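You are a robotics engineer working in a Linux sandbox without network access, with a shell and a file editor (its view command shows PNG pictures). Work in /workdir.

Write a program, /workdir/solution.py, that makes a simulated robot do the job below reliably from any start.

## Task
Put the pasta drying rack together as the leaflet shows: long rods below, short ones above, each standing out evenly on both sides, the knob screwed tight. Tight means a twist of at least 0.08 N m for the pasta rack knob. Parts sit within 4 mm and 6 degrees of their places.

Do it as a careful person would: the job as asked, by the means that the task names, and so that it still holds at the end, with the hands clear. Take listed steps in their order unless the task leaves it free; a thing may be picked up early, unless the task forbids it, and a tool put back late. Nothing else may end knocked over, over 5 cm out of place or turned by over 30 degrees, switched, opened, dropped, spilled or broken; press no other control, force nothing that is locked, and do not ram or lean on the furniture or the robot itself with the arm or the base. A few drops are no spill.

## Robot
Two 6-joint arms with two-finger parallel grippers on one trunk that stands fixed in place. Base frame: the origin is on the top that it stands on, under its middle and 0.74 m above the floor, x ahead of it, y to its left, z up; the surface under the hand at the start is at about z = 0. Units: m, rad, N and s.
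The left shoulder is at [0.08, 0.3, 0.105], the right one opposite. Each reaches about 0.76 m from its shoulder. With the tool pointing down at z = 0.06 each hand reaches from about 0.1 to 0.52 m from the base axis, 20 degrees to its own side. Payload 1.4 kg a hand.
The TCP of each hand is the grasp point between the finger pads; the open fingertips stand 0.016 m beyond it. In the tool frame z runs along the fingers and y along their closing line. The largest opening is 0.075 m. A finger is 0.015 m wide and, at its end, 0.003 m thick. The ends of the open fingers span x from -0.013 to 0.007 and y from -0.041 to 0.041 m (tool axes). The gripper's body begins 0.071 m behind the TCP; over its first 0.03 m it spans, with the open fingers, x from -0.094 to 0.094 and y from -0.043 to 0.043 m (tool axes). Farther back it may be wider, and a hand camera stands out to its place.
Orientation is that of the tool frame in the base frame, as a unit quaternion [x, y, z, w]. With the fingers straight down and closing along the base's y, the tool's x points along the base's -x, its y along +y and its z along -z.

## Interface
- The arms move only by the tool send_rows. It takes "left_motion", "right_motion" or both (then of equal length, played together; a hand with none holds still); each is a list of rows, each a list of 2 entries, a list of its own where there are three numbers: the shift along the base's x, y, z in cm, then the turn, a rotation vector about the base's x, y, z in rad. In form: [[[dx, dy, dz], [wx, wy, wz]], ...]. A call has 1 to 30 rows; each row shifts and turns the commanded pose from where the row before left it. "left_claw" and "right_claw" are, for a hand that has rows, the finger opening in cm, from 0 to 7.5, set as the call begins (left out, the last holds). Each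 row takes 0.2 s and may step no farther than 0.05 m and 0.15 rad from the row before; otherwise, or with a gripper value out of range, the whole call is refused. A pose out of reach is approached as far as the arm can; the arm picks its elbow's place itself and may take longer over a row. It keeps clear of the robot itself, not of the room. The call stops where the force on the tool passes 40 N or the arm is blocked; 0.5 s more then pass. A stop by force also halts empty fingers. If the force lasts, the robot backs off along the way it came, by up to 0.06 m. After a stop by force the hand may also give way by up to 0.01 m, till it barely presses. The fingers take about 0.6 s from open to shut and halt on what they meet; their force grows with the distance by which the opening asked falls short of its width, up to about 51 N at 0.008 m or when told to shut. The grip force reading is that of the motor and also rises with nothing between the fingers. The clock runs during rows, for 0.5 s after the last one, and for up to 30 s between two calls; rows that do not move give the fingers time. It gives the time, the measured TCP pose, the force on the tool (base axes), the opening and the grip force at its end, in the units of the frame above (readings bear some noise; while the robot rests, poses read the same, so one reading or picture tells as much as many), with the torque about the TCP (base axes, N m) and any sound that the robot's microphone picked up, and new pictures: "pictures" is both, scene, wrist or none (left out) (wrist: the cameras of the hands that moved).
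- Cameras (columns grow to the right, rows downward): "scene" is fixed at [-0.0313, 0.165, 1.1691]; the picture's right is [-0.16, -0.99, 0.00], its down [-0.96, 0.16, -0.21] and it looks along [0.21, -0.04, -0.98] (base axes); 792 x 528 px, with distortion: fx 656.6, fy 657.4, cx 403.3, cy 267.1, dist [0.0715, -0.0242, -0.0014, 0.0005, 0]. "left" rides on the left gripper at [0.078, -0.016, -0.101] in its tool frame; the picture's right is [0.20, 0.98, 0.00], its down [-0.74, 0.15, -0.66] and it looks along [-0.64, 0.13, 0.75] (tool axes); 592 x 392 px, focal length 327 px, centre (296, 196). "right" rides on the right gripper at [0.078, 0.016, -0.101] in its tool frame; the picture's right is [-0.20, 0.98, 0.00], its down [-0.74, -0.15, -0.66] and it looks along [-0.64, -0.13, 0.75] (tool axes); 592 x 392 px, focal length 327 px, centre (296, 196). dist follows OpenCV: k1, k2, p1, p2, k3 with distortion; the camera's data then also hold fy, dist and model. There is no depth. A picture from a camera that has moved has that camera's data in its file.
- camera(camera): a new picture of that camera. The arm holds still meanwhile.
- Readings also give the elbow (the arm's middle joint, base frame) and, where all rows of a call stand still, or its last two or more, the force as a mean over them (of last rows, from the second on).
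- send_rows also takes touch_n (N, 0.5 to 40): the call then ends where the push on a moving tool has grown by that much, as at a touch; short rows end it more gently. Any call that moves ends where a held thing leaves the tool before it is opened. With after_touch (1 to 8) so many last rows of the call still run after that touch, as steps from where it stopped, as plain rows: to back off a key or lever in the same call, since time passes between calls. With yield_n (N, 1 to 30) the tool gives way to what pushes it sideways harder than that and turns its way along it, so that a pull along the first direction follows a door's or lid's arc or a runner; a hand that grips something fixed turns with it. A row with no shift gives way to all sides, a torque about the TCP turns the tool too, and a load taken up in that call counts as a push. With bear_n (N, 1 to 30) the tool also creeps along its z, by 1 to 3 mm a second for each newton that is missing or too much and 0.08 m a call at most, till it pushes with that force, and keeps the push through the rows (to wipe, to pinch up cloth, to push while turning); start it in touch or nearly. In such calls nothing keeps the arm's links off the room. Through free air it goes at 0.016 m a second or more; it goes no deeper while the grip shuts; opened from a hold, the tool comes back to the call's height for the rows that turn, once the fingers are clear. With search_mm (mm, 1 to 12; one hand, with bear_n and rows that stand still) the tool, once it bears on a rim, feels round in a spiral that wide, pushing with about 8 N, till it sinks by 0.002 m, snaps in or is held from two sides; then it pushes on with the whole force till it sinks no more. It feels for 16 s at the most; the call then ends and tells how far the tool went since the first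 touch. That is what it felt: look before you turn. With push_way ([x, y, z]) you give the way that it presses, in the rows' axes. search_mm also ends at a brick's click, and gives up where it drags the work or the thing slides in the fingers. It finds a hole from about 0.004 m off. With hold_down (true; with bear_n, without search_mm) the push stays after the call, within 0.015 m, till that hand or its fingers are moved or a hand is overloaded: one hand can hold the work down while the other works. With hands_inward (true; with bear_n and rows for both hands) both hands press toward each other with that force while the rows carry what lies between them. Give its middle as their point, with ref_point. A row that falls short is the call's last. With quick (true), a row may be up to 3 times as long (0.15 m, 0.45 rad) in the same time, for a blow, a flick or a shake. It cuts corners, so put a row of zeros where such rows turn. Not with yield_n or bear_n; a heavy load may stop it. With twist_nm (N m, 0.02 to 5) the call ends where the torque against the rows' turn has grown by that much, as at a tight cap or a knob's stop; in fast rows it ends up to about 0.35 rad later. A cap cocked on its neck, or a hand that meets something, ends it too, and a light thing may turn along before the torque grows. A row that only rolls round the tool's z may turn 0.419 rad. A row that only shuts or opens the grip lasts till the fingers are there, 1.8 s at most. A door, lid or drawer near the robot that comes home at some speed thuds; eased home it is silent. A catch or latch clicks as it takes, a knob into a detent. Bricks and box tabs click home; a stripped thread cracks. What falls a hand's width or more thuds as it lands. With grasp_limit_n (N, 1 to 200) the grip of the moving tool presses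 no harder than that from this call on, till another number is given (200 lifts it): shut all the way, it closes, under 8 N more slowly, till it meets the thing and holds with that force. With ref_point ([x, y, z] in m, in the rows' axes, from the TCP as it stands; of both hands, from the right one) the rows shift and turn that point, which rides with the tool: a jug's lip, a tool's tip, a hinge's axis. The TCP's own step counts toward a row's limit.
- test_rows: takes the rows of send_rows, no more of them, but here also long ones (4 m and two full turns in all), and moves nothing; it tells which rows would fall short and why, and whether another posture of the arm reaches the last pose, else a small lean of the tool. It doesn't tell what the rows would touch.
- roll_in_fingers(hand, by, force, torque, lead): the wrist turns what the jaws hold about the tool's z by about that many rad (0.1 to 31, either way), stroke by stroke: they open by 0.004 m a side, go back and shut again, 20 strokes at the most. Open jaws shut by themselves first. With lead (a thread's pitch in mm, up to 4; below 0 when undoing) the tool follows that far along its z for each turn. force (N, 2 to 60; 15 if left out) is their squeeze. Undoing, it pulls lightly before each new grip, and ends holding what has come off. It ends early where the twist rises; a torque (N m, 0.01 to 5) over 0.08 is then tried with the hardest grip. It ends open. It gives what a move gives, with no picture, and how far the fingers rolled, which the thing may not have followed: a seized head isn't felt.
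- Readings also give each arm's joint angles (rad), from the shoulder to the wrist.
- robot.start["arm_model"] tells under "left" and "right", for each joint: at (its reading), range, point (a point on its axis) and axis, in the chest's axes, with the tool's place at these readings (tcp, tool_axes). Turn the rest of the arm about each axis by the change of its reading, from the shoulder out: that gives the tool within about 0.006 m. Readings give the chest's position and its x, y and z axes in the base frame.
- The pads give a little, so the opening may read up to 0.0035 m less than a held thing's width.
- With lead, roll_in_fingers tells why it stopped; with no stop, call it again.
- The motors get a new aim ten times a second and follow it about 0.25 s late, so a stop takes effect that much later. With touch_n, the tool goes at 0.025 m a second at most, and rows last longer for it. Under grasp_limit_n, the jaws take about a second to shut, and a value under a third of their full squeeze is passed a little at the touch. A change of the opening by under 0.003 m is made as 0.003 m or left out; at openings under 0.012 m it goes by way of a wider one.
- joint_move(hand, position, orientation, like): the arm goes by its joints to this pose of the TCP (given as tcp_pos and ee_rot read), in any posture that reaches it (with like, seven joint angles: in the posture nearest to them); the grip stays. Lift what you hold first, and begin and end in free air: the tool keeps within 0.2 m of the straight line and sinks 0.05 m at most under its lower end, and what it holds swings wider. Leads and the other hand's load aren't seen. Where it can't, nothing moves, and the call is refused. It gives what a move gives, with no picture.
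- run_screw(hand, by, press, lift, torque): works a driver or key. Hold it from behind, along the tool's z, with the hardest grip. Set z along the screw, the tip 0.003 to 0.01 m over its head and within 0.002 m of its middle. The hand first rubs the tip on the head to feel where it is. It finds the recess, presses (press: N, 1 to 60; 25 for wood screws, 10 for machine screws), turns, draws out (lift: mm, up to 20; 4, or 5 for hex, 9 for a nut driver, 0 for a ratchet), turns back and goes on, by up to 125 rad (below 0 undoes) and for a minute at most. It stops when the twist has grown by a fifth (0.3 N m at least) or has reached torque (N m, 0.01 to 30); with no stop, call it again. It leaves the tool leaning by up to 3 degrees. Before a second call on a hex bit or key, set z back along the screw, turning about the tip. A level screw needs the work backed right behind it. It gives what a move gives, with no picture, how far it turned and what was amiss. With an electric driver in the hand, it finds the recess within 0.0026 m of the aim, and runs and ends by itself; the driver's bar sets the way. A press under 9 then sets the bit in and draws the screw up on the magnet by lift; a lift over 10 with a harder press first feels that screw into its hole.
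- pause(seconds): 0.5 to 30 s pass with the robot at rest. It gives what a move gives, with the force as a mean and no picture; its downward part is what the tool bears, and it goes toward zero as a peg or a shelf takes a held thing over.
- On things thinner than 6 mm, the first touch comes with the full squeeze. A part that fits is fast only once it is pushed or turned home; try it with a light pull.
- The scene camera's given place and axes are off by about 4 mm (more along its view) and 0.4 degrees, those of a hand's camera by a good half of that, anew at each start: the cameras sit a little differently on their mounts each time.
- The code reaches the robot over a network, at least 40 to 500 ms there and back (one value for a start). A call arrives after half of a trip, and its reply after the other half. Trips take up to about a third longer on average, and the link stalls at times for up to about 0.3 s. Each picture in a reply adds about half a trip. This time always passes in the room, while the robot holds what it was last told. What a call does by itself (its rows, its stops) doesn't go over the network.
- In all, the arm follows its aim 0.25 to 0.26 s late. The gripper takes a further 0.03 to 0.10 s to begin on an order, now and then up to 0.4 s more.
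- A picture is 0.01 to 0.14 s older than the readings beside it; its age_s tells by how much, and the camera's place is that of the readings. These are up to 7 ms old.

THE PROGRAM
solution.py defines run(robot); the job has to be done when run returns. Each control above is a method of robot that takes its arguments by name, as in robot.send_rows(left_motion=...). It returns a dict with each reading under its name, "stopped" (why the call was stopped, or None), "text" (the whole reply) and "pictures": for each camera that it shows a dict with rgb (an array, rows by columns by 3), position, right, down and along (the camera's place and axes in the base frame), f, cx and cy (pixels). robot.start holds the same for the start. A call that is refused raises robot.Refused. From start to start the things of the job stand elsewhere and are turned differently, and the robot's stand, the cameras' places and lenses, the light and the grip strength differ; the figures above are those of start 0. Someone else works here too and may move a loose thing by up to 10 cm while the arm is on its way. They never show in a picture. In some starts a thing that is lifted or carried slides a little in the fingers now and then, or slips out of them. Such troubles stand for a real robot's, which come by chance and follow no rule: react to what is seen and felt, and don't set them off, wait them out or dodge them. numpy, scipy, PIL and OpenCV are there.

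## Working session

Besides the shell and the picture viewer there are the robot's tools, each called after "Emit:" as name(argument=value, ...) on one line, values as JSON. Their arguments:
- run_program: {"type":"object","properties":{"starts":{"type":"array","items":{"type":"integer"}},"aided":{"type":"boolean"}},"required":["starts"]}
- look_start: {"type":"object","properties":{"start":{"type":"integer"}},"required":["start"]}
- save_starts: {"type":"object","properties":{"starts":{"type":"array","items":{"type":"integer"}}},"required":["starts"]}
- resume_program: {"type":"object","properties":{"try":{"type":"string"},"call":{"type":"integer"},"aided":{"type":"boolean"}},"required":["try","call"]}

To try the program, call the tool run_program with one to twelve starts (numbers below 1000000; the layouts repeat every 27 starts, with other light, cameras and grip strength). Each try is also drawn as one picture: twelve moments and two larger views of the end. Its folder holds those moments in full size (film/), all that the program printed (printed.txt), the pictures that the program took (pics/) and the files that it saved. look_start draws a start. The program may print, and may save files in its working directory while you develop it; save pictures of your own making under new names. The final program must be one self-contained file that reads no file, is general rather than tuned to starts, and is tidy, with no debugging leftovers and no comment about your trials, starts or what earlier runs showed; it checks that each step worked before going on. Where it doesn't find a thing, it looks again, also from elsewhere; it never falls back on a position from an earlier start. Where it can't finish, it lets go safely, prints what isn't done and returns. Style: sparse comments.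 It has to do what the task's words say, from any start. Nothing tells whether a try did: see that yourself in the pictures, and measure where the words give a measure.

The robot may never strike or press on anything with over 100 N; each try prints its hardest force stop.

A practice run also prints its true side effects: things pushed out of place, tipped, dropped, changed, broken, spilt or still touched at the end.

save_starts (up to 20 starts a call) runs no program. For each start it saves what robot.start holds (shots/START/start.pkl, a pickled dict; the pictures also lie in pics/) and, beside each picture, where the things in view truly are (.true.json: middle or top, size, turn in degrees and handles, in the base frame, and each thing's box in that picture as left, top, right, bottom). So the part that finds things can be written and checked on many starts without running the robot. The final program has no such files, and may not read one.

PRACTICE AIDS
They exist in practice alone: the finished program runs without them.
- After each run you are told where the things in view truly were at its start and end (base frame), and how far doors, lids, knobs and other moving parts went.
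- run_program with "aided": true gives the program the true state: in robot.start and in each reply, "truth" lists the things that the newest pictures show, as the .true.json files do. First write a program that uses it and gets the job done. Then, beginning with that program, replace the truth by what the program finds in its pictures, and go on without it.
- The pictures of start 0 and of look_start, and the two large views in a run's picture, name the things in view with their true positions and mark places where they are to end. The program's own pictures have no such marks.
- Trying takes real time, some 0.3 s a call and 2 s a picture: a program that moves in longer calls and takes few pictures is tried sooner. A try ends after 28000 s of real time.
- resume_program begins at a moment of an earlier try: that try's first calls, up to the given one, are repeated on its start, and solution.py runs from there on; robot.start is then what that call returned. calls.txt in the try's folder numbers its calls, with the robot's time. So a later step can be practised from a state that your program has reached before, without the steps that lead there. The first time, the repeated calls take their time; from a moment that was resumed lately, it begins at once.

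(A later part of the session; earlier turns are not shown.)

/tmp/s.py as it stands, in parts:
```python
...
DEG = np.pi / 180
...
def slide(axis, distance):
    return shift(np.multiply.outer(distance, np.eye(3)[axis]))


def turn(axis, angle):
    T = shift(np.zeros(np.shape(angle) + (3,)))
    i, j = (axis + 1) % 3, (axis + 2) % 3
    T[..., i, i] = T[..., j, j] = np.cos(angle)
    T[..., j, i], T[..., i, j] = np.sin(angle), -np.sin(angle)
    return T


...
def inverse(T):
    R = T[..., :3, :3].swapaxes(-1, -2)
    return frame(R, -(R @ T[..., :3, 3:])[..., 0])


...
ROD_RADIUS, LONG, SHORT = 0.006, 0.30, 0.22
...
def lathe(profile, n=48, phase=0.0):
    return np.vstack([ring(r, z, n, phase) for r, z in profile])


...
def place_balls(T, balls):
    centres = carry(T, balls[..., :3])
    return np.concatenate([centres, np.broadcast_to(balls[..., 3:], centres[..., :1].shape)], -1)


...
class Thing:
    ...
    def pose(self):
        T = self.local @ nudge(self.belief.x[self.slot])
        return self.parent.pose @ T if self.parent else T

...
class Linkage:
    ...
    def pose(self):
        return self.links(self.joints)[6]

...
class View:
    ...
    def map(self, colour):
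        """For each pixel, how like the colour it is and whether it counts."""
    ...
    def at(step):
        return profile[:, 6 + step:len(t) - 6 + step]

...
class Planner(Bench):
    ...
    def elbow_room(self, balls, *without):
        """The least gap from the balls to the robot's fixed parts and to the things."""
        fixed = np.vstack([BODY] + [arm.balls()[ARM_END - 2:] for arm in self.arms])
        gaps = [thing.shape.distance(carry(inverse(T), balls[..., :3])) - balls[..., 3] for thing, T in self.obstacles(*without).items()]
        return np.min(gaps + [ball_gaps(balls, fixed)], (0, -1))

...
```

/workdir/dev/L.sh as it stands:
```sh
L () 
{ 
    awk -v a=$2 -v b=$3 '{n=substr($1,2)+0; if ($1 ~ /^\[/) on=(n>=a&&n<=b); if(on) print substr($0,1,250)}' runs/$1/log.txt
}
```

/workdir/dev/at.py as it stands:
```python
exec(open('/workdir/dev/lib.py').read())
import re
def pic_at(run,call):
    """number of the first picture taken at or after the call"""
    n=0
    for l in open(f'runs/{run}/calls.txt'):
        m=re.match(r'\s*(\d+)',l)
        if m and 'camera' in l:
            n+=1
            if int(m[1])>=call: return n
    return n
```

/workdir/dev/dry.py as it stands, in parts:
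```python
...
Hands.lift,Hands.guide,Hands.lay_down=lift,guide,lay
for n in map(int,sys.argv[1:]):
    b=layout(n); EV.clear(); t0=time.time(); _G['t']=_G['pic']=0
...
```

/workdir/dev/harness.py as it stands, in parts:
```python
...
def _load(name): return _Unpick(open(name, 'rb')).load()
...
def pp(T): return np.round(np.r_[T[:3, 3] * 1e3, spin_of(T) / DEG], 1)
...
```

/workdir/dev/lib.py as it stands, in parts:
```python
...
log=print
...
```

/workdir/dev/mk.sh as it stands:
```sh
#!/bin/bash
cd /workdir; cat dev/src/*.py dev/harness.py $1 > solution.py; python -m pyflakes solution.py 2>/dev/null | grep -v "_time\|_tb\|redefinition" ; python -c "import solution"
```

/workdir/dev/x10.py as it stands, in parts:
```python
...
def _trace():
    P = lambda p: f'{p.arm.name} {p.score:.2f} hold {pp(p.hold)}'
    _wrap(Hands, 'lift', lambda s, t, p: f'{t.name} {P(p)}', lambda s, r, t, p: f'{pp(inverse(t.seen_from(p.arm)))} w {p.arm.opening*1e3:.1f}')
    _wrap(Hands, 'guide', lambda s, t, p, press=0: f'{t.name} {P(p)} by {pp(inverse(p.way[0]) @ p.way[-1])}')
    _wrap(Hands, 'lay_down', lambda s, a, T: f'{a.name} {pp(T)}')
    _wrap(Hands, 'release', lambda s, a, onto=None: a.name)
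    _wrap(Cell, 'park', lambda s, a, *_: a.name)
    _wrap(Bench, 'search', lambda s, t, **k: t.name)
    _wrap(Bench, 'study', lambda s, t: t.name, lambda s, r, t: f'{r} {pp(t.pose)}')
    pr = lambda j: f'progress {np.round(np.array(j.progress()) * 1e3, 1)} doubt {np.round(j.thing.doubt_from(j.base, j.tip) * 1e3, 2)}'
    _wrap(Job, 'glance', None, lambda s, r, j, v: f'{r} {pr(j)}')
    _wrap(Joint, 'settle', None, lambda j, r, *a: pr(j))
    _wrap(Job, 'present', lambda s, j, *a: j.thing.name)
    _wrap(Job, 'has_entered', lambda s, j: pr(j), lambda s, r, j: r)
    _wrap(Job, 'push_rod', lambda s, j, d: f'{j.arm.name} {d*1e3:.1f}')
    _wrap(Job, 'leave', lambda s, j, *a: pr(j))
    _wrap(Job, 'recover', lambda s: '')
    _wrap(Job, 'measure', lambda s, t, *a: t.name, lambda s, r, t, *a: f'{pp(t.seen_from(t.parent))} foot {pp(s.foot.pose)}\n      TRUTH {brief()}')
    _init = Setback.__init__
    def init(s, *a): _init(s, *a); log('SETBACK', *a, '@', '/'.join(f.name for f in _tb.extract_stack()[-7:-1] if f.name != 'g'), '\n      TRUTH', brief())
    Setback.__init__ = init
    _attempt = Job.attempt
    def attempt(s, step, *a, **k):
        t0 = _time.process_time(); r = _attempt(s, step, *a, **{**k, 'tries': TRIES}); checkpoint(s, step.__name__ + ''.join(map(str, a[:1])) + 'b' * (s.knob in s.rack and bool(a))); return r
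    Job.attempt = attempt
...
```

Emit:
run_program(starts=[100,101,102,103,104,105,106,107,108,109,110,111], aided=false)

```text
start 100: the program ran to its end; ended at 227 s after 69 calls; force stops 0; side effects: rack post is still touched; picture: runs/034_start100/film.png
truly, at the start (base frame, m): pasta rack foot middle [0.377, 0.041, 0.015], turned 31.0 degrees; pasta rack post middle [0.54, -0.226, 0.017], turned -114.0 degrees; long drying rod middle [0.19, 0.378, 0.018], turned -104.0 degrees; long drying rod middle [0.235, 0.367, 0.018], turned -104.0 degrees; long drying rod middle [0.279, 0.356, 0.018], turned -104.0 degrees; long drying rod middle [0.324, 0.345, 0.018], turned -104.0 degrees; short drying rod middle [0.341, -0.267, 0.018], turned -109.0 degrees; short drying rod middle [0.385, -0.282, 0.018], turned -109.0 degrees; short drying rod middle [0.428, -0.297, 0.018], turned -109.0 degrees; pasta rack knob middle [0.305, -0.406, 0.016], turned -7.0 degrees; short rod rest middle [0.385, -0.282, 0.009], turned -109.0 degrees; long rod rest middle [0.257, 0.361, 0.009], turned -104.0 degrees; pasta rack leaflet middle [0.645, 0.184, 0.133], turned -100.0 degrees
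truly, at the end (base frame, m): pasta rack foot middle [0.377, 0.041, 0.015], turned 31.0 degrees; pasta rack post middle [0.379, 0.039, 0.186], turned 30.0 degrees; long drying rod middle [0.19, 0.378, 0.018], turned -104.0 degrees; long drying rod middle [0.235, 0.367, 0.018], turned -104.0 degrees; long drying rod middle [0.279, 0.356, 0.018], turned -104.0 degrees; long drying rod middle [0.324, 0.345, 0.018], turned -104.0 degrees; long rod rest middle [0.257, 0.361, 0.009], turned -104.0 degrees; pasta rack leaflet middle [0.645, 0.184, 0.133], turned -100.0 degrees
^^^
  File "solution.py", line 2185, in g
    r = f(s, *a, **k)
  File "solution.py", line 1828, in present
    glance(self.picture(arm))
    ~~~~~~^^^^^^^^^^^^^^^^^^^
  File "solution.py", line 1823, in glance
    return self.glance(joint, view, possible=lambda: joint.progress()[0] < 0.003)
           ~~~~~~~~~~~^^^^^^^^^^^^^^^^^^^^^^^^^^^^^^^^^^^^^^^^^^^^^^^^^^^^^^^^^^^
  File "solution.py", line 2186, in g
    if post: log(name, 'done', post(s, r, *a, **k))
                               ~~~~^^^^^^^^^^^^^^^
TypeError: _trace.<locals>.<lambda>() got an unexpected keyword argument 'possible'

start 101: the program ran to its end; ended at 128 s after 48 calls; force stops 0; side effects: rack post is still touched; picture: runs/034_start101/film.png
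truly, at the start (base frame, m): pasta rack foot middle [0.321, 0.056, 0.015], turned 172.0 degrees; pasta rack post middle [0.547, -0.185, 0.017], turned -136.0 degrees; long drying rod middle [0.218, 0.358, 0.018], turned -69.0 degrees; long drying rod middle [0.261, 0.374, 0.018], turned -69.0 degrees; long drying rod middle [0.304, 0.391, 0.018], turned -69.0 degrees; long drying rod middle [0.347, 0.407, 0.018], turned -69.0 degrees; short drying rod middle [0.32, -0.253, 0.018], turned -71.0 degrees; short drying rod middle [0.364, -0.238, 0.018], turned -71.0 degrees; short drying rod middle [0.408, -0.223, 0.018], turned -71.0 degrees; pasta rack knob middle [0.334, -0.403, 0.016], turned -128.0 degrees; short rod rest middle [0.364, -0.238, 0.009], turned -71.0 degrees; long rod rest middle [0.282, 0.382, 0.009], turned -69.0 degrees; pasta rack leaflet middle [0.644, 0.35, 0.133], turned -97.0 degrees
truly, at the end (base frame, m): pasta rack foot middle [0.321, 0.056, 0.015], turned 172.0 degrees; pasta rack post middle [0.323, 0.057, 0.187], turned -7.0 degrees; long drying rod middle [0.218, 0.358, 0.018], turned -69.0 degrees; long drying rod middle [0.261, 0.374, 0.018], turned -69.0 degrees; long drying rod middle [0.304, 0.391, 0.018], turned -69.0 degrees; long drying rod middle [0.347, 0.407, 0.018], turned -69.0 degrees; short drying rod middle [0.32, -0.253, 0.018], turned -71.0 degrees; short drying rod middle [0.364, -0.238, 0.018], turned -71.0 degrees; short drying rod middle [0.408, -0.223, 0.018], turned -71.0 degrees; pasta rack knob middle [0.334, -0.403, 0.016], turned -128.0 degrees; short rod rest middle [0.364, -0.238, 0.009], turned -71.0 degrees; long rod rest middle [0.282, 0.382, 0.009], turned -69.0 degrees; pasta rack leaflet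 middle [0.644, 0.35, 0.133], turned -97.0 degrees
^^^
  File "solution.py", line 2185, in g
    r = f(s, *a, **k)
  File "solution.py", line 1828, in present
    glance(self.picture(arm))
    ~~~~~~^^^^^^^^^^^^^^^^^^^
  File "solution.py", line 1823, in glance
    return self.glance(joint, view, possible=lambda: joint.progress()[0] < 0.003)
           ~~~~~~~~~~~^^^^^^^^^^^^^^^^^^^^^^^^^^^^^^^^^^^^^^^^^^^^^^^^^^^^^^^^^^^
  File "solution.py", line 2186, in g
    if post: log(name, 'done', post(s, r, *a, **k))
                               ~~~~^^^^^^^^^^^^^^^
TypeError: _trace.<locals>.<lambda>() got an unexpected keyword argument 'possible'

start 102: the program ran to its end; ended at 143 s after 48 calls; force stops 0; side effects: rack post is still touched; picture: runs/034_start102/film.png
truly, at the start (base frame, m): pasta rack foot middle [0.299, 0.037, 0.015], turned 127.0 degrees; pasta rack post middle [0.516, -0.254, 0.017], turned -129.0 degrees; long drying rod middle [0.312, 0.36, 0.018], turned -84.0 degrees; long drying rod middle [0.358, 0.365, 0.018], turned -84.0 degrees; long drying rod middle [0.404, 0.37, 0.018], turned -84.0 degrees; long drying rod middle [0.45, 0.375, 0.018], turned -84.0 degrees; short drying rod middle [0.199, -0.221, 0.018], turned -120.0 degrees; short drying rod middle [0.239, -0.244, 0.018], turned -120.0 degrees; short drying rod middle [0.279, -0.267, 0.018], turned -120.0 degrees; pasta rack knob middle [0.377, -0.464, 0.016], turned 132.0 degrees; long rod rest middle [0.381, 0.368, 0.009], turned -84.0 degrees; short rod rest middle [0.239, -0.244, 0.009], turned -120.0 degrees; pasta rack leaflet middle [0.632, 0.355, 0.133], turned -90.0 degrees
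truly, at the end (base frame, m): pasta rack foot middle [0.299, 0.037, 0.015], turned 127.0 degrees; pasta rack post middle [0.302, 0.036, 0.185], turned 126.0 degrees; long drying rod middle [0.312, 0.36, 0.018], turned -84.0 degrees; long drying rod middle [0.358, 0.365, 0.018], turned -84.0 degrees; long drying rod middle [0.404, 0.37, 0.018], turned -84.0 degrees; long drying rod middle [0.45, 0.375, 0.018], turned -84.0 degrees; short drying rod middle [0.199, -0.221, 0.018], turned -120.0 degrees; short drying rod middle [0.239, -0.244, 0.018], turned -120.0 degrees; short drying rod middle [0.279, -0.267, 0.018], turned -120.0 degrees; pasta rack knob middle [0.377, -0.464, 0.016], turned 132.0 degrees; short rod rest middle [0.239, -0.244, 0.009], turned -120.0 degrees; long rod rest middle [0.381, 0.368, 0.009], turned -84.0 degrees
^^^
  File "solution.py", line 2185, in g
    r = f(s, *a, **k)
  File "solution.py", line 1828, in present
    glance(self.picture(arm))
    ~~~~~~^^^^^^^^^^^^^^^^^^^
  File "solution.py", line 1823, in glance
    return self.glance(joint, view, possible=lambda: joint.progress()[0] < 0.003)
           ~~~~~~~~~~~^^^^^^^^^^^^^^^^^^^^^^^^^^^^^^^^^^^^^^^^^^^^^^^^^^^^^^^^^^^
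  File "solution.py", line 2186, in g
    if post: log(name, 'done', post(s, r, *a, **k))
                               ~~~~^^^^^^^^^^^^^^^
TypeError: _trace.<locals>.<lambda>() got an unexpected keyword argument 'possible'

start 103: the program ran to its end; ended at 206 s after 69 calls; force stops 0; side effects: rack post is still touched; picture: runs/034_start103/film.png
truly, at the start (base frame, m): pasta rack foot middle [0.39, -0.264, 0.015], turned -66.0 degrees; pasta rack post middle [0.431, -0.558, 0.017], turned -115.0 degrees; long drying rod middle [0.186, 0.068, 0.018], turned -87.0 degrees; long drying rod middle [0.232, 0.071, 0.018], turned -87.0 degrees; long drying rod middle [0.278, 0.074, 0.018], turned -87.0 degrees; long drying rod middle [0.324, 0.076, 0.018], turned -87.0 degrees; short drying rod middle [0.207, -0.551, 0.018], turned -92.0 degrees; short drying rod middle [0.253, -0.553, 0.018], turned -92.0 degrees; short drying rod middle [0.299, -0.554, 0.018], turned -92.0 degrees; pasta rack knob middle [0.645, -0.463, 0.016], turned -92.0 degrees; long rod rest middle [0.255, 0.072, 0.009], turned -87.0 degrees; short rod rest middle [0.253, -0.553, 0.009], turned -92.0 degrees; pasta rack leaflet middle [0.645, -0.001, 0.133], turned -98.0 degrees
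truly, at the end (base frame, m): pasta rack foot middle [0.39, -0.264, 0.015], turned -66.0 degrees; pasta rack post middle [0.392, -0.264, 0.187], turned -66.0 degrees; long drying rod middle [0.186, 0.068, 0.018], turned -87.0 degrees; long drying rod middle [0.232, 0.071, 0.018], turned -87.0 degrees; long drying rod middle [0.278, 0.074, 0.018], turned -87.0 degrees; long drying rod middle [0.324, 0.076, 0.018], turned -87.0 degrees; short drying rod middle [0.207, -0.551, 0.018], turned -92.0 degrees; short drying rod middle [0.253, -0.553, 0.018], turned -92.0 degrees; short drying rod middle [0.299, -0.554, 0.018], turned -92.0 degrees; pasta rack knob middle [0.645, -0.463, 0.016], turned -92.0 degrees; short rod rest middle [0.253, -0.553, 0.009], turned -92.0 degrees; pasta rack leaflet middle [0.645, -0.001, 0.133], turned -98.0 degrees; long rod rest middle [0.255, 0.072, 0.009], turned -87.0 degrees
^^^
  File "solution.py", line 2185, in g
    r = f(s, *a, **k)
  File "solution.py", line 1828, in present
    glance(self.picture(arm))
    ~~~~~~^^^^^^^^^^^^^^^^^^^
  File "solution.py", line 1823, in glance
    return self.glance(joint, view, possible=lambda: joint.progress()[0] < 0.003)
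           ~~~~~~~~~~~^^^^^^^^^^^^^^^^^^^^^^^^^^^^^^^^^^^^^^^^^^^^^^^^^^^^^^^^^^^
  File "solution.py", line 2186, in g
    if post: log(name, 'done', post(s, r, *a, **k))
                               ~~~~^^^^^^^^^^^^^^^
TypeError: _trace.<locals>.<lambda>() got an unexpected keyword argument 'possible'

start 104: the program ran to its end; ended at 435 s after 138 calls; force stops 0; side effects: rack post is still touched; picture: runs/034_start104/film.png
truly, at the start (base frame, m): pasta rack foot middle [0.262, -0.274, 0.015], turned -78.0 degrees; pasta rack post middle [0.486, -0.571, 0.017], turned -101.0 degrees; long drying rod middle [0.157, 0.045, 0.018], turned -112.0 degrees; long drying rod middle [0.199, 0.028, 0.018], turned -112.0 degrees; long drying rod middle [0.242, 0.011, 0.018], turned -112.0 degrees; long drying rod middle [0.285, -0.006, 0.018], turned -112.0 degrees; short drying rod middle [0.272, -0.572, 0.018], turned -89.0 degrees; short drying rod middle [0.318, -0.571, 0.018], turned -89.0 degrees; short drying rod middle [0.364, -0.57, 0.018], turned -89.0 degrees; pasta rack knob middle [0.205, -0.565, 0.016], turned 41.0 degrees; short rod rest middle [0.318, -0.571, 0.009], turned -89.0 degrees; long rod rest middle [0.221, 0.019, 0.009], turned -112.0 degrees; pasta rack leaflet middle [0.599, -0.031, 0.133], turned -70.0 degrees
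truly, at the end (base frame, m): pasta rack foot middle [0.343, -0.272, 0.015], turned -46.0 degrees; pasta rack post middle [0.347, -0.276, 0.189], turned -45.0 degrees; long drying rod middle [0.157, 0.045, 0.018], turned -112.0 degrees; long drying rod middle [0.199, 0.028, 0.018], turned -112.0 degrees; long drying rod middle [0.242, 0.011, 0.018], turned -112.0 degrees; long drying rod middle [0.285, -0.006, 0.018], turned -112.0 degrees; short drying rod middle [0.272, -0.572, 0.018], turned -89.0 degrees; short drying rod middle [0.318, -0.571, 0.018], turned -89.0 degrees; short drying rod middle [0.364, -0.57, 0.018], turned -89.0 degrees; short rod rest middle [0.318, -0.571, 0.009], turned -89.0 degrees; pasta rack leaflet middle [0.599, -0.031, 0.133], turned -70.0 degrees; long rod rest middle [0.221, 0.019, 0.009], turned -112.0 degrees
no hand can bring the post to its place; trying again
^^^
  File "solution.py", line 2185, in g
    r = f(s, *a, **k)
  File "solution.py", line 1828, in present
    glance(self.picture(arm))
    ~~~~~~^^^^^^^^^^^^^^^^^^^
  File "solution.py", line 1823, in glance
    return self.glance(joint, view, possible=lambda: joint.progress()[0] < 0.003)
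           ~~~~~~~~~~~^^^^^^^^^^^^^^^^^^^^^^^^^^^^^^^^^^^^^^^^^^^^^^^^^^^^^^^^^^^
  File "solution.py", line 2186, in g
    if post: log(name, 'done', post(s, r, *a, **k))
                               ~~~~^^^^^^^^^^^^^^^
TypeError: _trace.<locals>.<lambda>() got an unexpected keyword argument 'possible'

start 105: the program ran to its end; ended at 136 s after 48 calls; force stops 0; side effects: rack post is still touched; picture: runs/034_start105/film.png
truly, at the start (base frame, m): pasta rack foot middle [0.315, 0.23, 0.015], turned 115.0 degrees; pasta rack post middle [0.41, -0.097, 0.017], turned -128.0 degrees; long drying rod middle [0.139, 0.531, 0.018], turned -73.0 degrees; long drying rod middle [0.183, 0.545, 0.018], turned -73.0 degrees; long drying rod middle [0.227, 0.559, 0.018], turned -73.0 degrees; long drying rod middle [0.271, 0.573, 0.018], turned -73.0 degrees; short drying rod middle [0.21, -0.017, 0.018], turned -120.0 degrees; short drying rod middle [0.25, -0.04, 0.018], turned -120.0 degrees; short drying rod middle [0.29, -0.063, 0.018], turned -120.0 degrees; pasta rack knob middle [0.485, 0.049, 0.016], turned -71.0 degrees; short rod rest middle [0.25, -0.04, 0.009], turned -120.0 degrees; pasta rack leaflet middle [0.582, 0.566, 0.133], turned -82.0 degrees; long rod rest middle [0.205, 0.552, 0.009], turned -73.0 degrees
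truly, at the end (base frame, m): pasta rack foot middle [0.315, 0.23, 0.015], turned 115.0 degrees; pasta rack post middle [0.316, 0.236, 0.192], turned 114.0 degrees; long drying rod middle [0.139, 0.531, 0.018], turned -73.0 degrees; long drying rod middle [0.183, 0.545, 0.018], turned -73.0 degrees; long drying rod middle [0.227, 0.559, 0.018], turned -73.0 degrees; long drying rod middle [0.271, 0.573, 0.018], turned -73.0 degrees; short drying rod middle [0.21, -0.017, 0.018], turned -120.0 degrees; short drying rod middle [0.25, -0.04, 0.018], turned -120.0 degrees; short drying rod middle [0.29, -0.063, 0.018], turned -120.0 degrees; short rod rest middle [0.25, -0.04, 0.009], turned -120.0 degrees; long rod rest middle [0.205, 0.552, 0.009], turned -73.0 degrees; pasta rack leaflet middle [0.582, 0.566, 0.133], turned -82.0 degrees
^^^
  File "solution.py", line 2185, in g
    r = f(s, *a, **k)
  File "solution.py", line 1828, in present
    glance(self.picture(arm))
    ~~~~~~^^^^^^^^^^^^^^^^^^^
  File "solution.py", line 1823, in glance
    return self.glance(joint, view, possible=lambda: joint.progress()[0] < 0.003)
           ~~~~~~~~~~~^^^^^^^^^^^^^^^^^^^^^^^^^^^^^^^^^^^^^^^^^^^^^^^^^^^^^^^^^^^
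  File "solution.py", line 2186, in g
    if post: log(name, 'done', post(s, r, *a, **k))
                               ~~~~^^^^^^^^^^^^^^^
TypeError: _trace.<locals>.<lambda>() got an unexpected keyword argument 'possible'

start 106: the program ran to its end; ended at 130 s after 45 calls; force stops 0; side effects: rack post is still touched; picture: runs/034_start106/film.png
truly, at the start (base frame, m): pasta rack foot middle [0.227, 0.061, 0.015], turned 33.0 degrees; pasta rack post middle [0.404, -0.209, 0.017], turned -121.0 degrees; long drying rod middle [0.276, 0.361, 0.018], turned -95.0 degrees; long drying rod middle [0.321, 0.357, 0.018], turned -95.0 degrees; long drying rod middle [0.367, 0.353, 0.018], turned -95.0 degrees; long drying rod middle [0.413, 0.349, 0.018], turned -95.0 degrees; short drying rod middle [0.209, -0.183, 0.018], turned -89.0 degrees; short drying rod middle [0.255, -0.183, 0.018], turned -89.0 degrees; short drying rod middle [0.301, -0.183, 0.018], turned -89.0 degrees; pasta rack knob middle [0.297, -0.39, 0.016], turned 82.0 degrees; long rod rest middle [0.344, 0.355, 0.009], turned -95.0 degrees; pasta rack leaflet middle [0.577, 0.238, 0.133], turned -93.0 degrees; short rod rest middle [0.255, -0.183, 0.009], turned -89.0 degrees
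truly, at the end (base frame, m): pasta rack foot middle [0.227, 0.061, 0.015], turned 33.0 degrees; pasta rack post middle [0.234, 0.066, 0.187], turned 33.0 degrees; long drying rod middle [0.276, 0.361, 0.018], turned -95.0 degrees; long drying rod middle [0.321, 0.357, 0.018], turned -95.0 degrees; long drying rod middle [0.367, 0.353, 0.018], turned -95.0 degrees; long drying rod middle [0.413, 0.349, 0.018], turned -95.0 degrees; short drying rod middle [0.209, -0.183, 0.018], turned -89.0 degrees; short drying rod middle [0.255, -0.183, 0.018], turned -89.0 degrees; short drying rod middle [0.301, -0.183, 0.018], turned -89.0 degrees; pasta rack knob middle [0.297, -0.39, 0.016], turned 82.0 degrees; short rod rest middle [0.255, -0.183, 0.009], turned -89.0 degrees; long rod rest middle [0.344, 0.355, 0.009], turned -95.0 degrees; pasta rack leaflet middle [0.577, 0.238, 0.133], turned -93.0 degrees
^^^
  File "solution.py", line 2185, in g
    r = f(s, *a, **k)
  File "solution.py", line 1828, in present
    glance(self.picture(arm))
    ~~~~~~^^^^^^^^^^^^^^^^^^^
  File "solution.py", line 1823, in glance
    return self.glance(joint, view, possible=lambda: joint.progress()[0] < 0.003)
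           ~~~~~~~~~~~^^^^^^^^^^^^^^^^^^^^^^^^^^^^^^^^^^^^^^^^^^^^^^^^^^^^^^^^^^^
  File "solution.py", line 2186, in g
    if post: log(name, 'done', post(s, r, *a, **k))
                               ~~~~^^^^^^^^^^^^^^^
TypeError: _trace.<locals>.<lambda>() got an unexpected keyword argument 'possible'

start 107: the program ran to its end; ended at 130 s after 46 calls; force stops 0; side effects: rack post is still touched; picture: runs/034_start107/film.png
truly, at the start (base frame, m): pasta rack foot middle [0.375, 0.159, 0.015], turned -101.0 degrees; pasta rack post middle [0.437, -0.094, 0.017], turned -122.0 degrees; long drying rod middle [0.176, 0.491, 0.018], turned -113.0 degrees; long drying rod middle [0.219, 0.473, 0.018], turned -113.0 degrees; long drying rod middle [0.261, 0.455, 0.018], turned -113.0 degrees; long drying rod middle [0.303, 0.436, 0.018], turned -113.0 degrees; short drying rod middle [0.243, -0.092, 0.018], turned -84.0 degrees; short drying rod middle [0.289, -0.087, 0.018], turned -84.0 degrees; short drying rod middle [0.335, -0.083, 0.018], turned -84.0 degrees; pasta rack knob middle [0.081, -0.114, 0.016], turned 64.0 degrees; long rod rest middle [0.24, 0.464, 0.009], turned -113.0 degrees; short rod rest middle [0.289, -0.087, 0.009], turned -84.0 degrees
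truly, at the end (base frame, m): pasta rack foot middle [0.375, 0.159, 0.015], turned -101.0 degrees; pasta rack post middle [0.377, 0.162, 0.188], turned 79.0 degrees; long drying rod middle [0.176, 0.491, 0.018], turned -113.0 degrees; long drying rod middle [0.219, 0.473, 0.018], turned -113.0 degrees; long drying rod middle [0.261, 0.455, 0.018], turned -113.0 degrees; long drying rod middle [0.303, 0.436, 0.018], turned -113.0 degrees; short drying rod middle [0.243, -0.092, 0.018], turned -84.0 degrees; short drying rod middle [0.289, -0.087, 0.018], turned -84.0 degrees; short drying rod middle [0.335, -0.083, 0.018], turned -84.0 degrees; pasta rack knob middle [0.081, -0.114, 0.016], turned 64.0 degrees; short rod rest middle [0.289, -0.087, 0.009], turned -84.0 degrees; pasta rack leaflet middle [0.628, 0.347, 0.133], turned -84.0 degrees; long rod rest middle [0.24, 0.464, 0.009], turned -113.0 degrees
^^^
  File "solution.py", line 2185, in g
    r = f(s, *a, **k)
  File "solution.py", line 1828, in present
    glance(self.picture(arm))
    ~~~~~~^^^^^^^^^^^^^^^^^^^
  File "solution.py", line 1823, in glance
    return self.glance(joint, view, possible=lambda: joint.progress()[0] < 0.003)
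           ~~~~~~~~~~~^^^^^^^^^^^^^^^^^^^^^^^^^^^^^^^^^^^^^^^^^^^^^^^^^^^^^^^^^^^
  File "solution.py", line 2186, in g
    if post: log(name, 'done', post(s, r, *a, **k))
                               ~~~~^^^^^^^^^^^^^^^
TypeError: _trace.<locals>.<lambda>() got an unexpected keyword argument 'possible'

start 108: the program ran to its end; ended at 148 s after 47 calls; force stops 0; side effects: rack post is still touched; picture: runs/034_start108/film.png
truly, at the start (base frame, m): pasta rack foot middle [0.266, -0.081, 0.015], turned 178.0 degrees; pasta rack post middle [0.439, -0.238, 0.017], turned -136.0 degrees; long drying rod middle [0.166, 0.211, 0.018], turned -97.0 degrees; long drying rod middle [0.211, 0.205, 0.018], turned -97.0 degrees; long drying rod middle [0.257, 0.199, 0.018], turned -97.0 degrees; long drying rod middle [0.302, 0.193, 0.018], turned -97.0 degrees; short drying rod middle [0.24, -0.297, 0.018], turned -112.0 degrees; short drying rod middle [0.283, -0.314, 0.018], turned -112.0 degrees; short drying rod middle [0.326, -0.332, 0.018], turned -112.0 degrees; pasta rack knob middle [0.439, -0.463, 0.016], turned 177.0 degrees; short rod rest middle [0.283, -0.314, 0.009], turned -112.0 degrees; pasta rack leaflet middle [0.62, 0.282, 0.133], turned -105.0 degrees; long rod rest middle [0.234, 0.202, 0.009], turned -97.0 degrees
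truly, at the end (base frame, m): pasta rack foot middle [0.266, -0.081, 0.015], turned 178.0 degrees; pasta rack post middle [0.267, -0.081, 0.192], turned -1.0 degrees; long drying rod middle [0.166, 0.211, 0.018], turned -97.0 degrees; long drying rod middle [0.211, 0.205, 0.018], turned -97.0 degrees; long drying rod middle [0.257, 0.199, 0.018], turned -97.0 degrees; long drying rod middle [0.302, 0.193, 0.018], turned -97.0 degrees; short drying rod middle [0.24, -0.297, 0.018], turned -112.0 degrees; short drying rod middle [0.283, -0.314, 0.018], turned -112.0 degrees; short drying rod middle [0.326, -0.332, 0.018], turned -112.0 degrees; pasta rack knob middle [0.439, -0.463, 0.016], turned 177.0 degrees; short rod rest middle [0.283, -0.314, 0.009], turned -112.0 degrees; long rod rest middle [0.234, 0.202, 0.009], turned -97.0 degrees
^^^
  File "solution.py", line 2185, in g
    r = f(s, *a, **k)
  File "solution.py", line 1828, in present
    glance(self.picture(arm))
    ~~~~~~^^^^^^^^^^^^^^^^^^^
  File "solution.py", line 1823, in glance
    return self.glance(joint, view, possible=lambda: joint.progress()[0] < 0.003)
           ~~~~~~~~~~~^^^^^^^^^^^^^^^^^^^^^^^^^^^^^^^^^^^^^^^^^^^^^^^^^^^^^^^^^^^
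  File "solution.py", line 2186, in g
    if post: log(name, 'done', post(s, r, *a, **k))
                               ~~~~^^^^^^^^^^^^^^^
TypeError: _trace.<locals>.<lambda>() got an unexpected keyword argument 'possible'

start 109: the program ran to its end; ended at 325 s after 97 calls; force stops 0; side effects: rack post is still touched; picture: runs/034_start109/film.png
truly, at the start (base frame, m): pasta rack foot middle [0.217, 0.146, 0.015], turned 161.0 degrees; pasta rack post middle [0.555, -0.116, 0.017], turned -121.0 degrees; long drying rod middle [0.266, 0.446, 0.018], turned -103.0 degrees; long drying rod middle [0.31, 0.435, 0.018], turned -103.0 degrees; long drying rod middle [0.355, 0.424, 0.018], turned -103.0 degrees; long drying rod middle [0.4, 0.414, 0.018], turned -103.0 degrees; short drying rod middle [0.143, -0.141, 0.018], turned -57.0 degrees; short drying rod middle [0.182, -0.116, 0.018], turned -57.0 degrees; short drying rod middle [0.22, -0.091, 0.018], turned -57.0 degrees; pasta rack knob middle [0.291, -0.343, 0.016], turned -105.0 degrees; pasta rack leaflet middle [0.581, 0.303, 0.133], turned -97.0 degrees; long rod rest middle [0.333, 0.43, 0.009], turned -103.0 degrees; short rod rest middle [0.182, -0.116, 0.009], turned -57.0 degrees
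truly, at the end (base frame, m): pasta rack foot middle [0.233, 0.131, 0.015], turned 137.0 degrees; pasta rack post middle [0.237, 0.133, 0.183], turned 135.0 degrees; long drying rod middle [0.266, 0.446, 0.018], turned -103.0 degrees; long drying rod middle [0.31, 0.435, 0.018], turned -103.0 degrees; long drying rod middle [0.355, 0.424, 0.018], turned -103.0 degrees; long drying rod middle [0.4, 0.414, 0.018], turned -103.0 degrees; short drying rod middle [0.143, -0.141, 0.018], turned -57.0 degrees; short drying rod middle [0.182, -0.116, 0.018], turned -57.0 degrees; short drying rod middle [0.22, -0.091, 0.018], turned -57.0 degrees; short rod rest middle [0.182, -0.116, 0.009], turned -57.0 degrees; long rod rest middle [0.333, 0.43, 0.009], turned -103.0 degrees; pasta rack leaflet middle [0.581, 0.303, 0.133], turned -97.0 degrees
^^^
  File "solution.py", line 2185, in g
    r = f(s, *a, **k)
  File "solution.py", line 1828, in present
    glance(self.picture(arm))
    ~~~~~~^^^^^^^^^^^^^^^^^^^
  File "solution.py", line 1823, in glance
    return self.glance(joint, view, possible=lambda: joint.progress()[0] < 0.003)
           ~~~~~~~~~~~^^^^^^^^^^^^^^^^^^^^^^^^^^^^^^^^^^^^^^^^^^^^^^^^^^^^^^^^^^^
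  File "solution.py", line 2186, in g
    if post: log(name, 'done', post(s, r, *a, **k))
                               ~~~~^^^^^^^^^^^^^^^
TypeError: _trace.<locals>.<lambda>() got an unexpected keyword argument 'possible'

start 110: the program ran to its end; ended at 196 s after 67 calls; force stops 0; side effects: rack post is still touched; picture: runs/034_start110/film.png
truly, at the start (base frame, m): pasta rack foot middle [0.256, 0.055, 0.015], turned -67.0 degrees; pasta rack post middle [0.479, -0.242, 0.017], turned -105.0 degrees; long drying rod middle [0.251, 0.33, 0.018], turned -74.0 degrees; long drying rod middle [0.295, 0.343, 0.018], turned -74.0 degrees; long drying rod middle [0.339, 0.356, 0.018], turned -74.0 degrees; long drying rod middle [0.383, 0.369, 0.018], turned -74.0 degrees; short drying rod middle [0.173, -0.24, 0.018], turned -73.0 degrees; short drying rod middle [0.217, -0.226, 0.018], turned -73.0 degrees; short drying rod middle [0.261, -0.212, 0.018], turned -73.0 degrees; pasta rack knob middle [0.196, -0.45, 0.016], turned -162.0 degrees; long rod rest middle [0.317, 0.349, 0.009], turned -74.0 degrees; short rod rest middle [0.217, -0.226, 0.009], turned -73.0 degrees; pasta rack leaflet middle [0.664, 0.257, 0.133], turned -96.0 degrees
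truly, at the end (base frame, m): pasta rack foot middle [0.256, 0.055, 0.015], turned -67.0 degrees; pasta rack post middle [0.257, 0.056, 0.188], turned 112.0 degrees; long drying rod middle [0.251, 0.33, 0.018], turned -74.0 degrees; long drying rod middle [0.295, 0.343, 0.018], turned -74.0 degrees; long drying rod middle [0.339, 0.356, 0.018], turned -74.0 degrees; long drying rod middle [0.383, 0.369, 0.018], turned -74.0 degrees; short drying rod middle [0.173, -0.24, 0.018], turned -73.0 degrees; short drying rod middle [0.217, -0.226, 0.018], turned -73.0 degrees; short drying rod middle [0.261, -0.212, 0.018], turned -73.0 degrees; pasta rack knob middle [0.196, -0.45, 0.016], turned -162.0 degrees; short rod rest middle [0.217, -0.226, 0.009], turned -73.0 degrees; long rod rest middle [0.317, 0.349, 0.009], turned -74.0 degrees
^^^
  File "solution.py", line 2185, in g
    r = f(s, *a, **k)
  File "solution.py", line 1828, in present
    glance(self.picture(arm))
    ~~~~~~^^^^^^^^^^^^^^^^^^^
  File "solution.py", line 1823, in glance
    return self.glance(joint, view, possible=lambda: joint.progress()[0] < 0.003)
           ~~~~~~~~~~~^^^^^^^^^^^^^^^^^^^^^^^^^^^^^^^^^^^^^^^^^^^^^^^^^^^^^^^^^^^
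  File "solution.py", line 2186, in g
    if post: log(name, 'done', post(s, r, *a, **k))
                               ~~~~^^^^^^^^^^^^^^^
TypeError: _trace.<locals>.<lambda>() got an unexpected keyword argument 'possible'

start 111: the program ran to its end; ended at 153 s after 51 calls; force stops 0; side effects: rack post is still touched; picture: runs/034_start111/film.png
truly, at the start (base frame, m): pasta rack foot middle [0.317, 0.25, 0.015], turned -69.0 degrees; pasta rack post middle [0.426, -0.048, 0.017], turned -117.0 degrees; long drying rod middle [0.307, 0.524, 0.018], turned -71.0 degrees; long drying rod middle [0.35, 0.539, 0.018], turned -71.0 degrees; long drying rod middle [0.394, 0.554, 0.018], turned -71.0 degrees; long drying rod middle [0.437, 0.569, 0.018], turned -71.0 degrees; short drying rod middle [0.144, -0.025, 0.018], turned -66.0 degrees; short drying rod middle [0.186, -0.006, 0.018], turned -66.0 degrees; short drying rod middle [0.228, 0.013, 0.018], turned -66.0 degrees; pasta rack knob middle [0.593, 0.107, 0.016], turned 50.0 degrees; long rod rest middle [0.372, 0.547, 0.009], turned -71.0 degrees; short rod rest middle [0.186, -0.006, 0.009], turned -66.0 degrees
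truly, at the end (base frame, m): pasta rack foot middle [0.317, 0.25, 0.015], turned -69.0 degrees; pasta rack post middle [0.32, 0.249, 0.184], turned 111.0 degrees; long drying rod middle [0.307, 0.524, 0.018], turned -71.0 degrees; long drying rod middle [0.35, 0.539, 0.018], turned -71.0 degrees; long drying rod middle [0.394, 0.554, 0.018], turned -71.0 degrees; long drying rod middle [0.437, 0.569, 0.018], turned -71.0 degrees; short drying rod middle [0.144, -0.025, 0.018], turned -66.0 degrees; short drying rod middle [0.186, -0.006, 0.018], turned -66.0 degrees; short drying rod middle [0.228, 0.013, 0.018], turned -66.0 degrees; pasta rack knob middle [0.593, 0.107, 0.016], turned 50.0 degrees; short rod rest middle [0.186, -0.006, 0.009], turned -66.0 degrees; long rod rest middle [0.372, 0.547, 0.009], turned -71.0 degrees; pasta rack leaflet middle [0.651, 0.392, 0.133], turned -94.0 degrees
^^^
  File "solution.py", line 2185, in g
    r = f(s, *a, **k)
  File "solution.py", line 1828, in present
    glance(self.picture(arm))
    ~~~~~~^^^^^^^^^^^^^^^^^^^
  File "solution.py", line 1823, in glance
    return self.glance(joint, view, possible=lambda: joint.progress()[0] < 0.003)
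           ~~~~~~~~~~~^^^^^^^^^^^^^^^^^^^^^^^^^^^^^^^^^^^^^^^^^^^^^^^^^^^^^^^^^^^
  File "solution.py", line 2186, in g
    if post: log(name, 'done', post(s, r, *a, **k))
                               ~~~~^^^^^^^^^^^^^^^
TypeError: _trace.<locals>.<lambda>() got an unexpected keyword argument 'possible'
```

```bash
cd /workdir && sed -i "s/lambda s, r, j, v: f'{r} {pr(j)}'/lambda s, r, j, v, **k: f'{r} {pr(j)}'/" dev/x10.py && python - <<'E'
s=open('/workdir/dev/dry.py').read()
s=s.replace("for n in map(int,sys.argv[1:]):","if os.environ.get('TRACE'):\n    exec(open('/workdir/dev/x10.py').read()); LOG=[]; log=lambda *a:LOG.append(a); _trace()\nfor n in map(int,sys.argv[1:]):")
open('/workdir/dev/dry.py','w').write(s)
E
(TRACE=1 TRIES=4 timeout 550 python dev/dry.py 22 2>&1 | tail -5) & (TRACE=1 TRIES=4 timeout 550 python dev/dry.py 12 2>&1 | tail -5); wait; dev/mk.sh dev/x10.py; rm -rf runs/034_*/dbg; . dev/L.sh; L 034_start104 0 140 | grep -v "   fit\|park\|release" | cut -c1-140 | head -30
```

```text
12 <f 0cm 50> pR66 lL67 lL81 lL55 <p 0cm 50> lL68 sL78 sR51 <p 0cm 25> sL72 kL36 orbit104l | sim 892 pics 142 cpu 67
22 pR46 LAY pL37 kR33 LAY lR55 lL59 <p 0cm 25> lL74 lL67 sR57 <p 0cm 50> sR72 sR72 kR20 orbit104r | sim 1158 pics 179 cpu 139
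[32 91s] CHECKPOINT survey
[32 91s] study post
[36 113s] study done True [ 434.3 -470.2   15.7   48.2   79.9  -48.3]
[36 113s] guide foot right 0.87 hold [ -3.   0.  36.   0. 180.   0.] by [12.2 58.7  0.  -0.   0.  25. ]
[50 163s] guide foot right 0.90 hold [ -3.   0.  36.   0. 180.   0.] by [ 0.  0.  0. -0.  0. 25.]
[65 211s] guide foot right 0.90 hold [ -3.   0.  36.   0. 180.   0.] by [33.7 49.6  0.  -0.   0.   0. ]
[79 255s] guide foot right 0.88 hold [ -3.   0.  36.   0. 180.   0.] by [-0.  0.  0. -0. -0. 25.]
[94 306s] SETBACK no hand can bring the post to its place @ run/run/attempt/attempt/fit_post/fetch 
      TRUTH 
[94 306s] recover 
[98 314s] study post
[102 328s] study done True [ 435.8 -471.5   15.5   47.9   80.   -48.2]
[102 328s] lift post right 0.45 hold [ -2.7   0.  143.7   0.   65.    0. ]
[114 365s] lift done [ -4.7   0.3 142.4  -0.1  65.1   0.2] w 33.7
[114 365s] lay_down right [ 495.7 -272.3   19.   -87.2   55.6   87.2]
[121 388s] study post
[125 402s] study done True [ 494.2 -267.4   17.2  -87.8   55.3   87.5]
[125 402s] lift post right 0.88 hold [ -2.6   0.  116.4   0.  118.    0. ]
[135 426s] lift done [ -4.6  -0.  117.6  -0.7 118.4   0. ] w 33.7
[135 426s] present post
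[138 435s] Traceback (most recent call last):
  File "solution.py", line 2218, in run
    try: _run(_Rec(robot))
         ~~~~^^^^^^^^^^^^^
  File "solution.py", line 2109, in run
    job.attempt(*steps[0][1:])
    ~~~~~~~~~~~^^^^^^^^^^^^^^^
  File "solution.py", line 2212, in attempt
    t0 = _time.process_time(); r = _attempt(s, step, *a, **{**k, 'tries': TRIES}); checkpoint(s, step.__name__ + ''.join(map(str, a[:1])) + 
                                   ~~~~~~~~^^^^^^^^^^^^^^^^^^^^^^^^^^^^^^^^^^^^^^
```

```bash
cd /workdir && cat > dev/t68.py <<'E'
exec(open('/workdir/dev/lib.py').read())
b=_load('runs/034_start104/ck_survey.pkl'); print(pp(b.foot.pose),pp(b.leaflet.pose))
sweep = np.c_[lathe([(LONG / 2, 0.085), (LONG / 2, 0.125)], 32), np.full(64, ROD_RADIUS)]
for dx in np.arange(0,0.13,0.015): print(round(dx,3),[round(1e3*b.elbow_room(place_balls(slide(X,dx)@b.foot.pose@turn(Z,a*DEG),sweep),b.foot),1) for a in (0,25,50,75)])
E
python dev/t68.py; . dev/L.sh; L 034_start104 36 94 | grep  "fit [0-9]*\.1 \|guide" | cut -c1-140; ls runs/034_start104/pics | grep png | sed -n 18,48p | tr '\n' ' '
```

```text
[ 263.9 -274.2    0.     0.     0.   -78.3] [512.2 -76.8   0.    0.    0.   22.3]
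0.0 [np.float64(-13.3), np.float64(-12.9), np.float64(-11.4), np.float64(-11.8)]
0.015 [np.float64(1.0), np.float64(1.4), np.float64(2.7), np.float64(2.3)]
0.03 [np.float64(15.6), np.float64(16.0), np.float64(17.1), np.float64(16.7)]
0.045 [np.float64(30.4), np.float64(30.7), np.float64(31.7), np.float64(31.3)]
0.06 [np.float64(45.2), np.float64(45.5), np.float64(46.4), np.float64(46.0)]
0.075 [np.float64(58.9), np.float64(60.0), np.float64(58.9), np.float64(58.3)]
0.09 [np.float64(62.1), np.float64(62.4), np.float64(62.6), np.float64(62.2)]
0.105 [np.float64(60.2), np.float64(59.6), np.float64(59.6), np.float64(60.3)]
0.12 [np.float64(57.6), np.float64(58.2), np.float64(59.3), np.float64(58.1)]
[36 113s]    fit 15.1 right surprise 4 post n356 0.98/0.88 d2.1
[36 113s] guide foot right 0.87 hold [ -3.   0.  36.   0. 180.   0.] by [12.2 58.7  0.  -0.   0.  25. ]
[38 132s]    fit 16.1 right surprise 6 foot n137 0.96/1.00 d1.3
[40 136s]    fit 17.1 right surprise 7 foot n141 1.00/1.00 d1.1
[48 156s]    fit 18.1 right surprise 14 foot n172 1.00/0.97 d19.1
[50 163s]    fit 19.1 left surprise 1 foot n172 1.00/1.00 d1.4
[50 163s] guide foot right 0.90 hold [ -3.   0.  36.   0. 180.   0.] by [ 0.  0.  0. -0.  0. 25.]
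[53 184s]    fit 20.1 right surprise 4 foot n137 0.99/1.00 d0.6
[55 187s]    fit 21.1 right surprise 5 foot n145 0.97/1.00 d0.8
[63 206s]    fit 22.1 right surprise 1 foot n154 0.94/0.63 d3.3
[65 211s]    fit 23.1 right surprise 3 foot n166 1.00/1.00 d0.9
[65 211s] guide foot right 0.90 hold [ -3.   0.  36.   0. 180.   0.] by [33.7 49.6  0.  -0.   0.   0. ]
[67 225s]    fit 24.1 right surprise 2 foot n139 0.99/1.00 d0.7
[69 229s]    fit 25.1 right surprise 3 foot n141 1.00/1.00 d0.3
[77 248s]    fit 26.1 right surprise 10 foot n175 0.98/1.00 d17.4
[79 255s]    fit 27.1 left surprise 2 foot n161 0.98/1.00 d2.0
[79 255s] guide foot right 0.88 hold [ -3.   0.  36.   0. 180.   0.] by [-0.  0.  0. -0. -0. 25.]
[82 276s]    fit 28.1 right surprise 1 foot n138 0.99/1.00 d0.1
[84 279s]    fit 29.1 right surprise 2 foot n141 1.00/1.00 d0.3
[92 300s]    fit 30.1 right surprise 6 foot n141 1.00/1.00 d1.6
[94 306s]    fit 31.1 left surprise 1 foot n160 0.96/1.00 d1.0
050_right.png 053_right.png 055_right.png 065_right.png 068_left.png 072_right.png 074_right.png 084_right.png 087_right.png 090_right.png 092_right.png 101_right.png 104_left.png 108_right.png 110_right.png 119_right.png 122_left.png 124_left.png 126_right.png 128_right.png 131_right.png 133_right.png 139_right.png 145_right.png 149_right.png 155_right.png 157_left.png 161_right.png 163_right.png 168_right.png 172_right.png 
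```

```bash
cd /workdir && cat > dev/t69.py <<'E'
exec(open('/workdir/dev/at.py').read())
for f in sorted(glob.glob('runs/029_*/log.txt')+glob.glob('runs/03[0-2]*/log.txt')+glob.glob('runs/03[5-9]*/log.txt')):
    d=f[:-8]
    for l in open(f):
        if ' guide foot' in l:
            n=int(l.split()[0][1:]); i=pic_at(d[5:],n+1)
            try: a=_load(f'{d}/dbg/{i+1:03d}.pkl')[0]; b=_load(f'{d}/dbg/{i+4:03d}.pkl')[0]
            except Exception as e: print(d,e); continue
            print(d[5:],n,l.split('by')[1].strip(),'got',pp(inverse(a.foot.pose)@b.foot.pose)[[0,1,5]])
E
python dev/t69.py
```

```text
029_start11 33 [-0. -0.  0.  0.  0. 25.] got [-0.5 -0.2  9.1]
029_start17 35 [ 0.  0. -0. -0.  0. 50.] got [ 0.6 -0.9 25.9]
029_start6 39 [-10.4  41.1   0.    0.    0.    0. ] got [-1.   4.5  0.1]
029_start6 53 [15.4 25.7  0.   0.   0.   0. ] got [ 9.5 17.5 -1. ]
030_start28 32 [ 28.3   9.8  -0.    0.    0.  -25. ] got [ 17.1  10.  -13.6]
030_start28 46 [25.2 16.2  0.   0.   0.   0. ] got [12.8 10.2 -0. ]
030_start35 36 [16.5 39.1  0.   0.   0.  25. ] got [11.5 27.6 17.5]
030_start35 51 [ 32.3 -27.5   0.   -0.    0.   -0. ] got [ 19.2 -16.2   0.9]
030_start39 34 [ 0.  0.  0. -0.  0. 50.] got [ 2.1 -2.3 29.1]
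030_start41 35 [90.  -0.9  0.  -0.  -0.  50. ] got [73.7 -0.2 41.6]
030_start50 34 [-23.2  35.5  -0.   -0.    0.   50. ] got [-23.9  31.5  39.6]
030_start50 50 [42.2 -4.7  0.   0.   0.   0. ] got [28.6 -7.3  0.1]
032_start59 34 [ 41.7  -7.9   0.   -0.   -0.  -50. ] got [ 29.9  -2.  -28. ]
032_start59 48 [ 26.5 -14.    0.   -0.   -0.   50. ] got [ 22.1 -12.9  32.2]
032_start59 62 [ 11.3  40.9  -0.    0.   -0.  -50. ] got [ 12.9  37.2 -34.4]
032_start59 76 [ 14.  -40.1  -0.   -0.   -0.  -25. ] got [  9.6 -28.4  -9.1]
032_start60 34 [15.4 25.7 -0.  -0.   0.   0. ] got [ 9.2 19.9 -0.4]
032_start61 36 [-15.4  25.7   0.    0.    0.   -0. ] got [-9.1 15.  -0.9]
032_start65 33 [ 0. -0.  0. -0. -0. 25.] got [-0.8 -1.7  4.1]
```

```bash
cd /workdir && sed -e 's/guide foot/guide post/' -e "s/glob.glob('runs\/029_\*\/log.txt')+glob.glob('runs\/03\[0-2\]\*/glob.glob('runs\/032*/" dev/t69.py > dev/t70.py; python dev/t70.py | awk '{$1=$1};1' | cut -c10- | head -30
```

```text
53 150 [-0.2 0. -0. -0.1 0.3 75. ] got [-0.3 2.9 73.3]
54 299 [ 0. 0.3 -0. -0.4 0.4 75. ] got [-3.7 -8.8 73.4]
59 123 [ 0.1 0.3 -0. -0.1 0.2 50. ] got [-5.3 -3. 47. ]
59 223 [ -0.4 -0.2 -0. 0.2 -0.2 -75. ] got [ 2. -5.7 -73.5]
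59 280 [ -4.2 29.6 -0.1 0.4 -0.1 -50. ] got [ 5.1 -25.5 -47.9]
59 431 [ -0.1 0. 0. -0.4 -0.2 -50. ] got [ -9.2 5.1 -49.2]
59 511 [ -0. 0.1 -0. -0.2 -0.2 -25. ] got [ -1.7 1.2 -22.8]
60 91 [ -0. -0.3 -0. 0.2 0.2 -75. ] got [ -4.7 1.3 -72.9]
60 151 [ 0. -0. -0. -0. 0. -25.] got [ 1.5 -6.5 -21.9]
60 209 [ 0.2 0. 0. -0.1 0.1 50. ] got [ 3.9 5.2 48.7]
61 137 [ 0.1 0.1 0. 0.1 0.1 -50. ] got [ -2.7 -4.4 -47.4]
61 198 [ 0.2 0.1 -0. -0.4 -0.1 -50. ] got [ 6.4 -4.3 -47.8]
61 255 [ 42.2 -5.6 -0.1 -0.1 -0.1 -50. ] got [-32.8 4.4 -47.5]
61 574 [-81.9 70.6 -0.6 -0. -0.4 -50. ] got [-74.1 53.2 -50.9]
63 117 [ 32.7 -27.2 -0.1 0. 0.2 -50. ] got [-34.5 19.6 -47.3]
63 171 [ 0.1 0.1 -0. -0.2 0.1 -50. ] got [ 0.5 -3.3 -48.1]
63 226 [ 0.1 0.1 -0. -0.1 -0.2 -50. ] got [ 2. -2.4 -48.2]
64 114 [-37.5 -19.6 0.1 0.1 0.1 75. ] got [-36.8 -13.8 73.2]
64 130 [-0. 0.1 -0. -0.1 0.1 25. ] got [-5.2 -4.7 22.8]
64 268 [ -0. 0.3 -0. -0.2 -0. -75. ] got [ -3.6 4.2 -73.1]
65 211 [ -6.6 -29.3 0. 0.1 -0. 25. ] got [ -7.8 -25.1 24.8]
70 100 [ 0. -0. -0. 0.1 -0. 50. ] got [ 2.2 0.1 48.1]
70 280 [ 0. -0. 0. 0.1 -0. -75. ] got [ -0.2 2.7 -73.4]
70 374 [ 0. -0. -0. 0.1 0.1 25. ] got [ 2.5 1.6 23.6]
72 111 [-29.8 3.4 -0.1 0.1 -0.3 -50. ] got [-29. 4.5 -48.4]
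72 166 [-39.8 44.9 -0.3 0.1 -0.1 -25. ] got [-33.1 38.2 -25. ]
72 227 [-0. -0.1 0. -0.5 0.2 50. ] got [-0.1 4.3 49.2]
76 241 [ 0.1 -0. -0. 0.1 0.1 25. ] got [ 9. 0.9 23.1]
76 386 [-20.8 21.7 0.1 -0.3 -0.1 -25. ] got [-17.1 13.5 -23.1]
```

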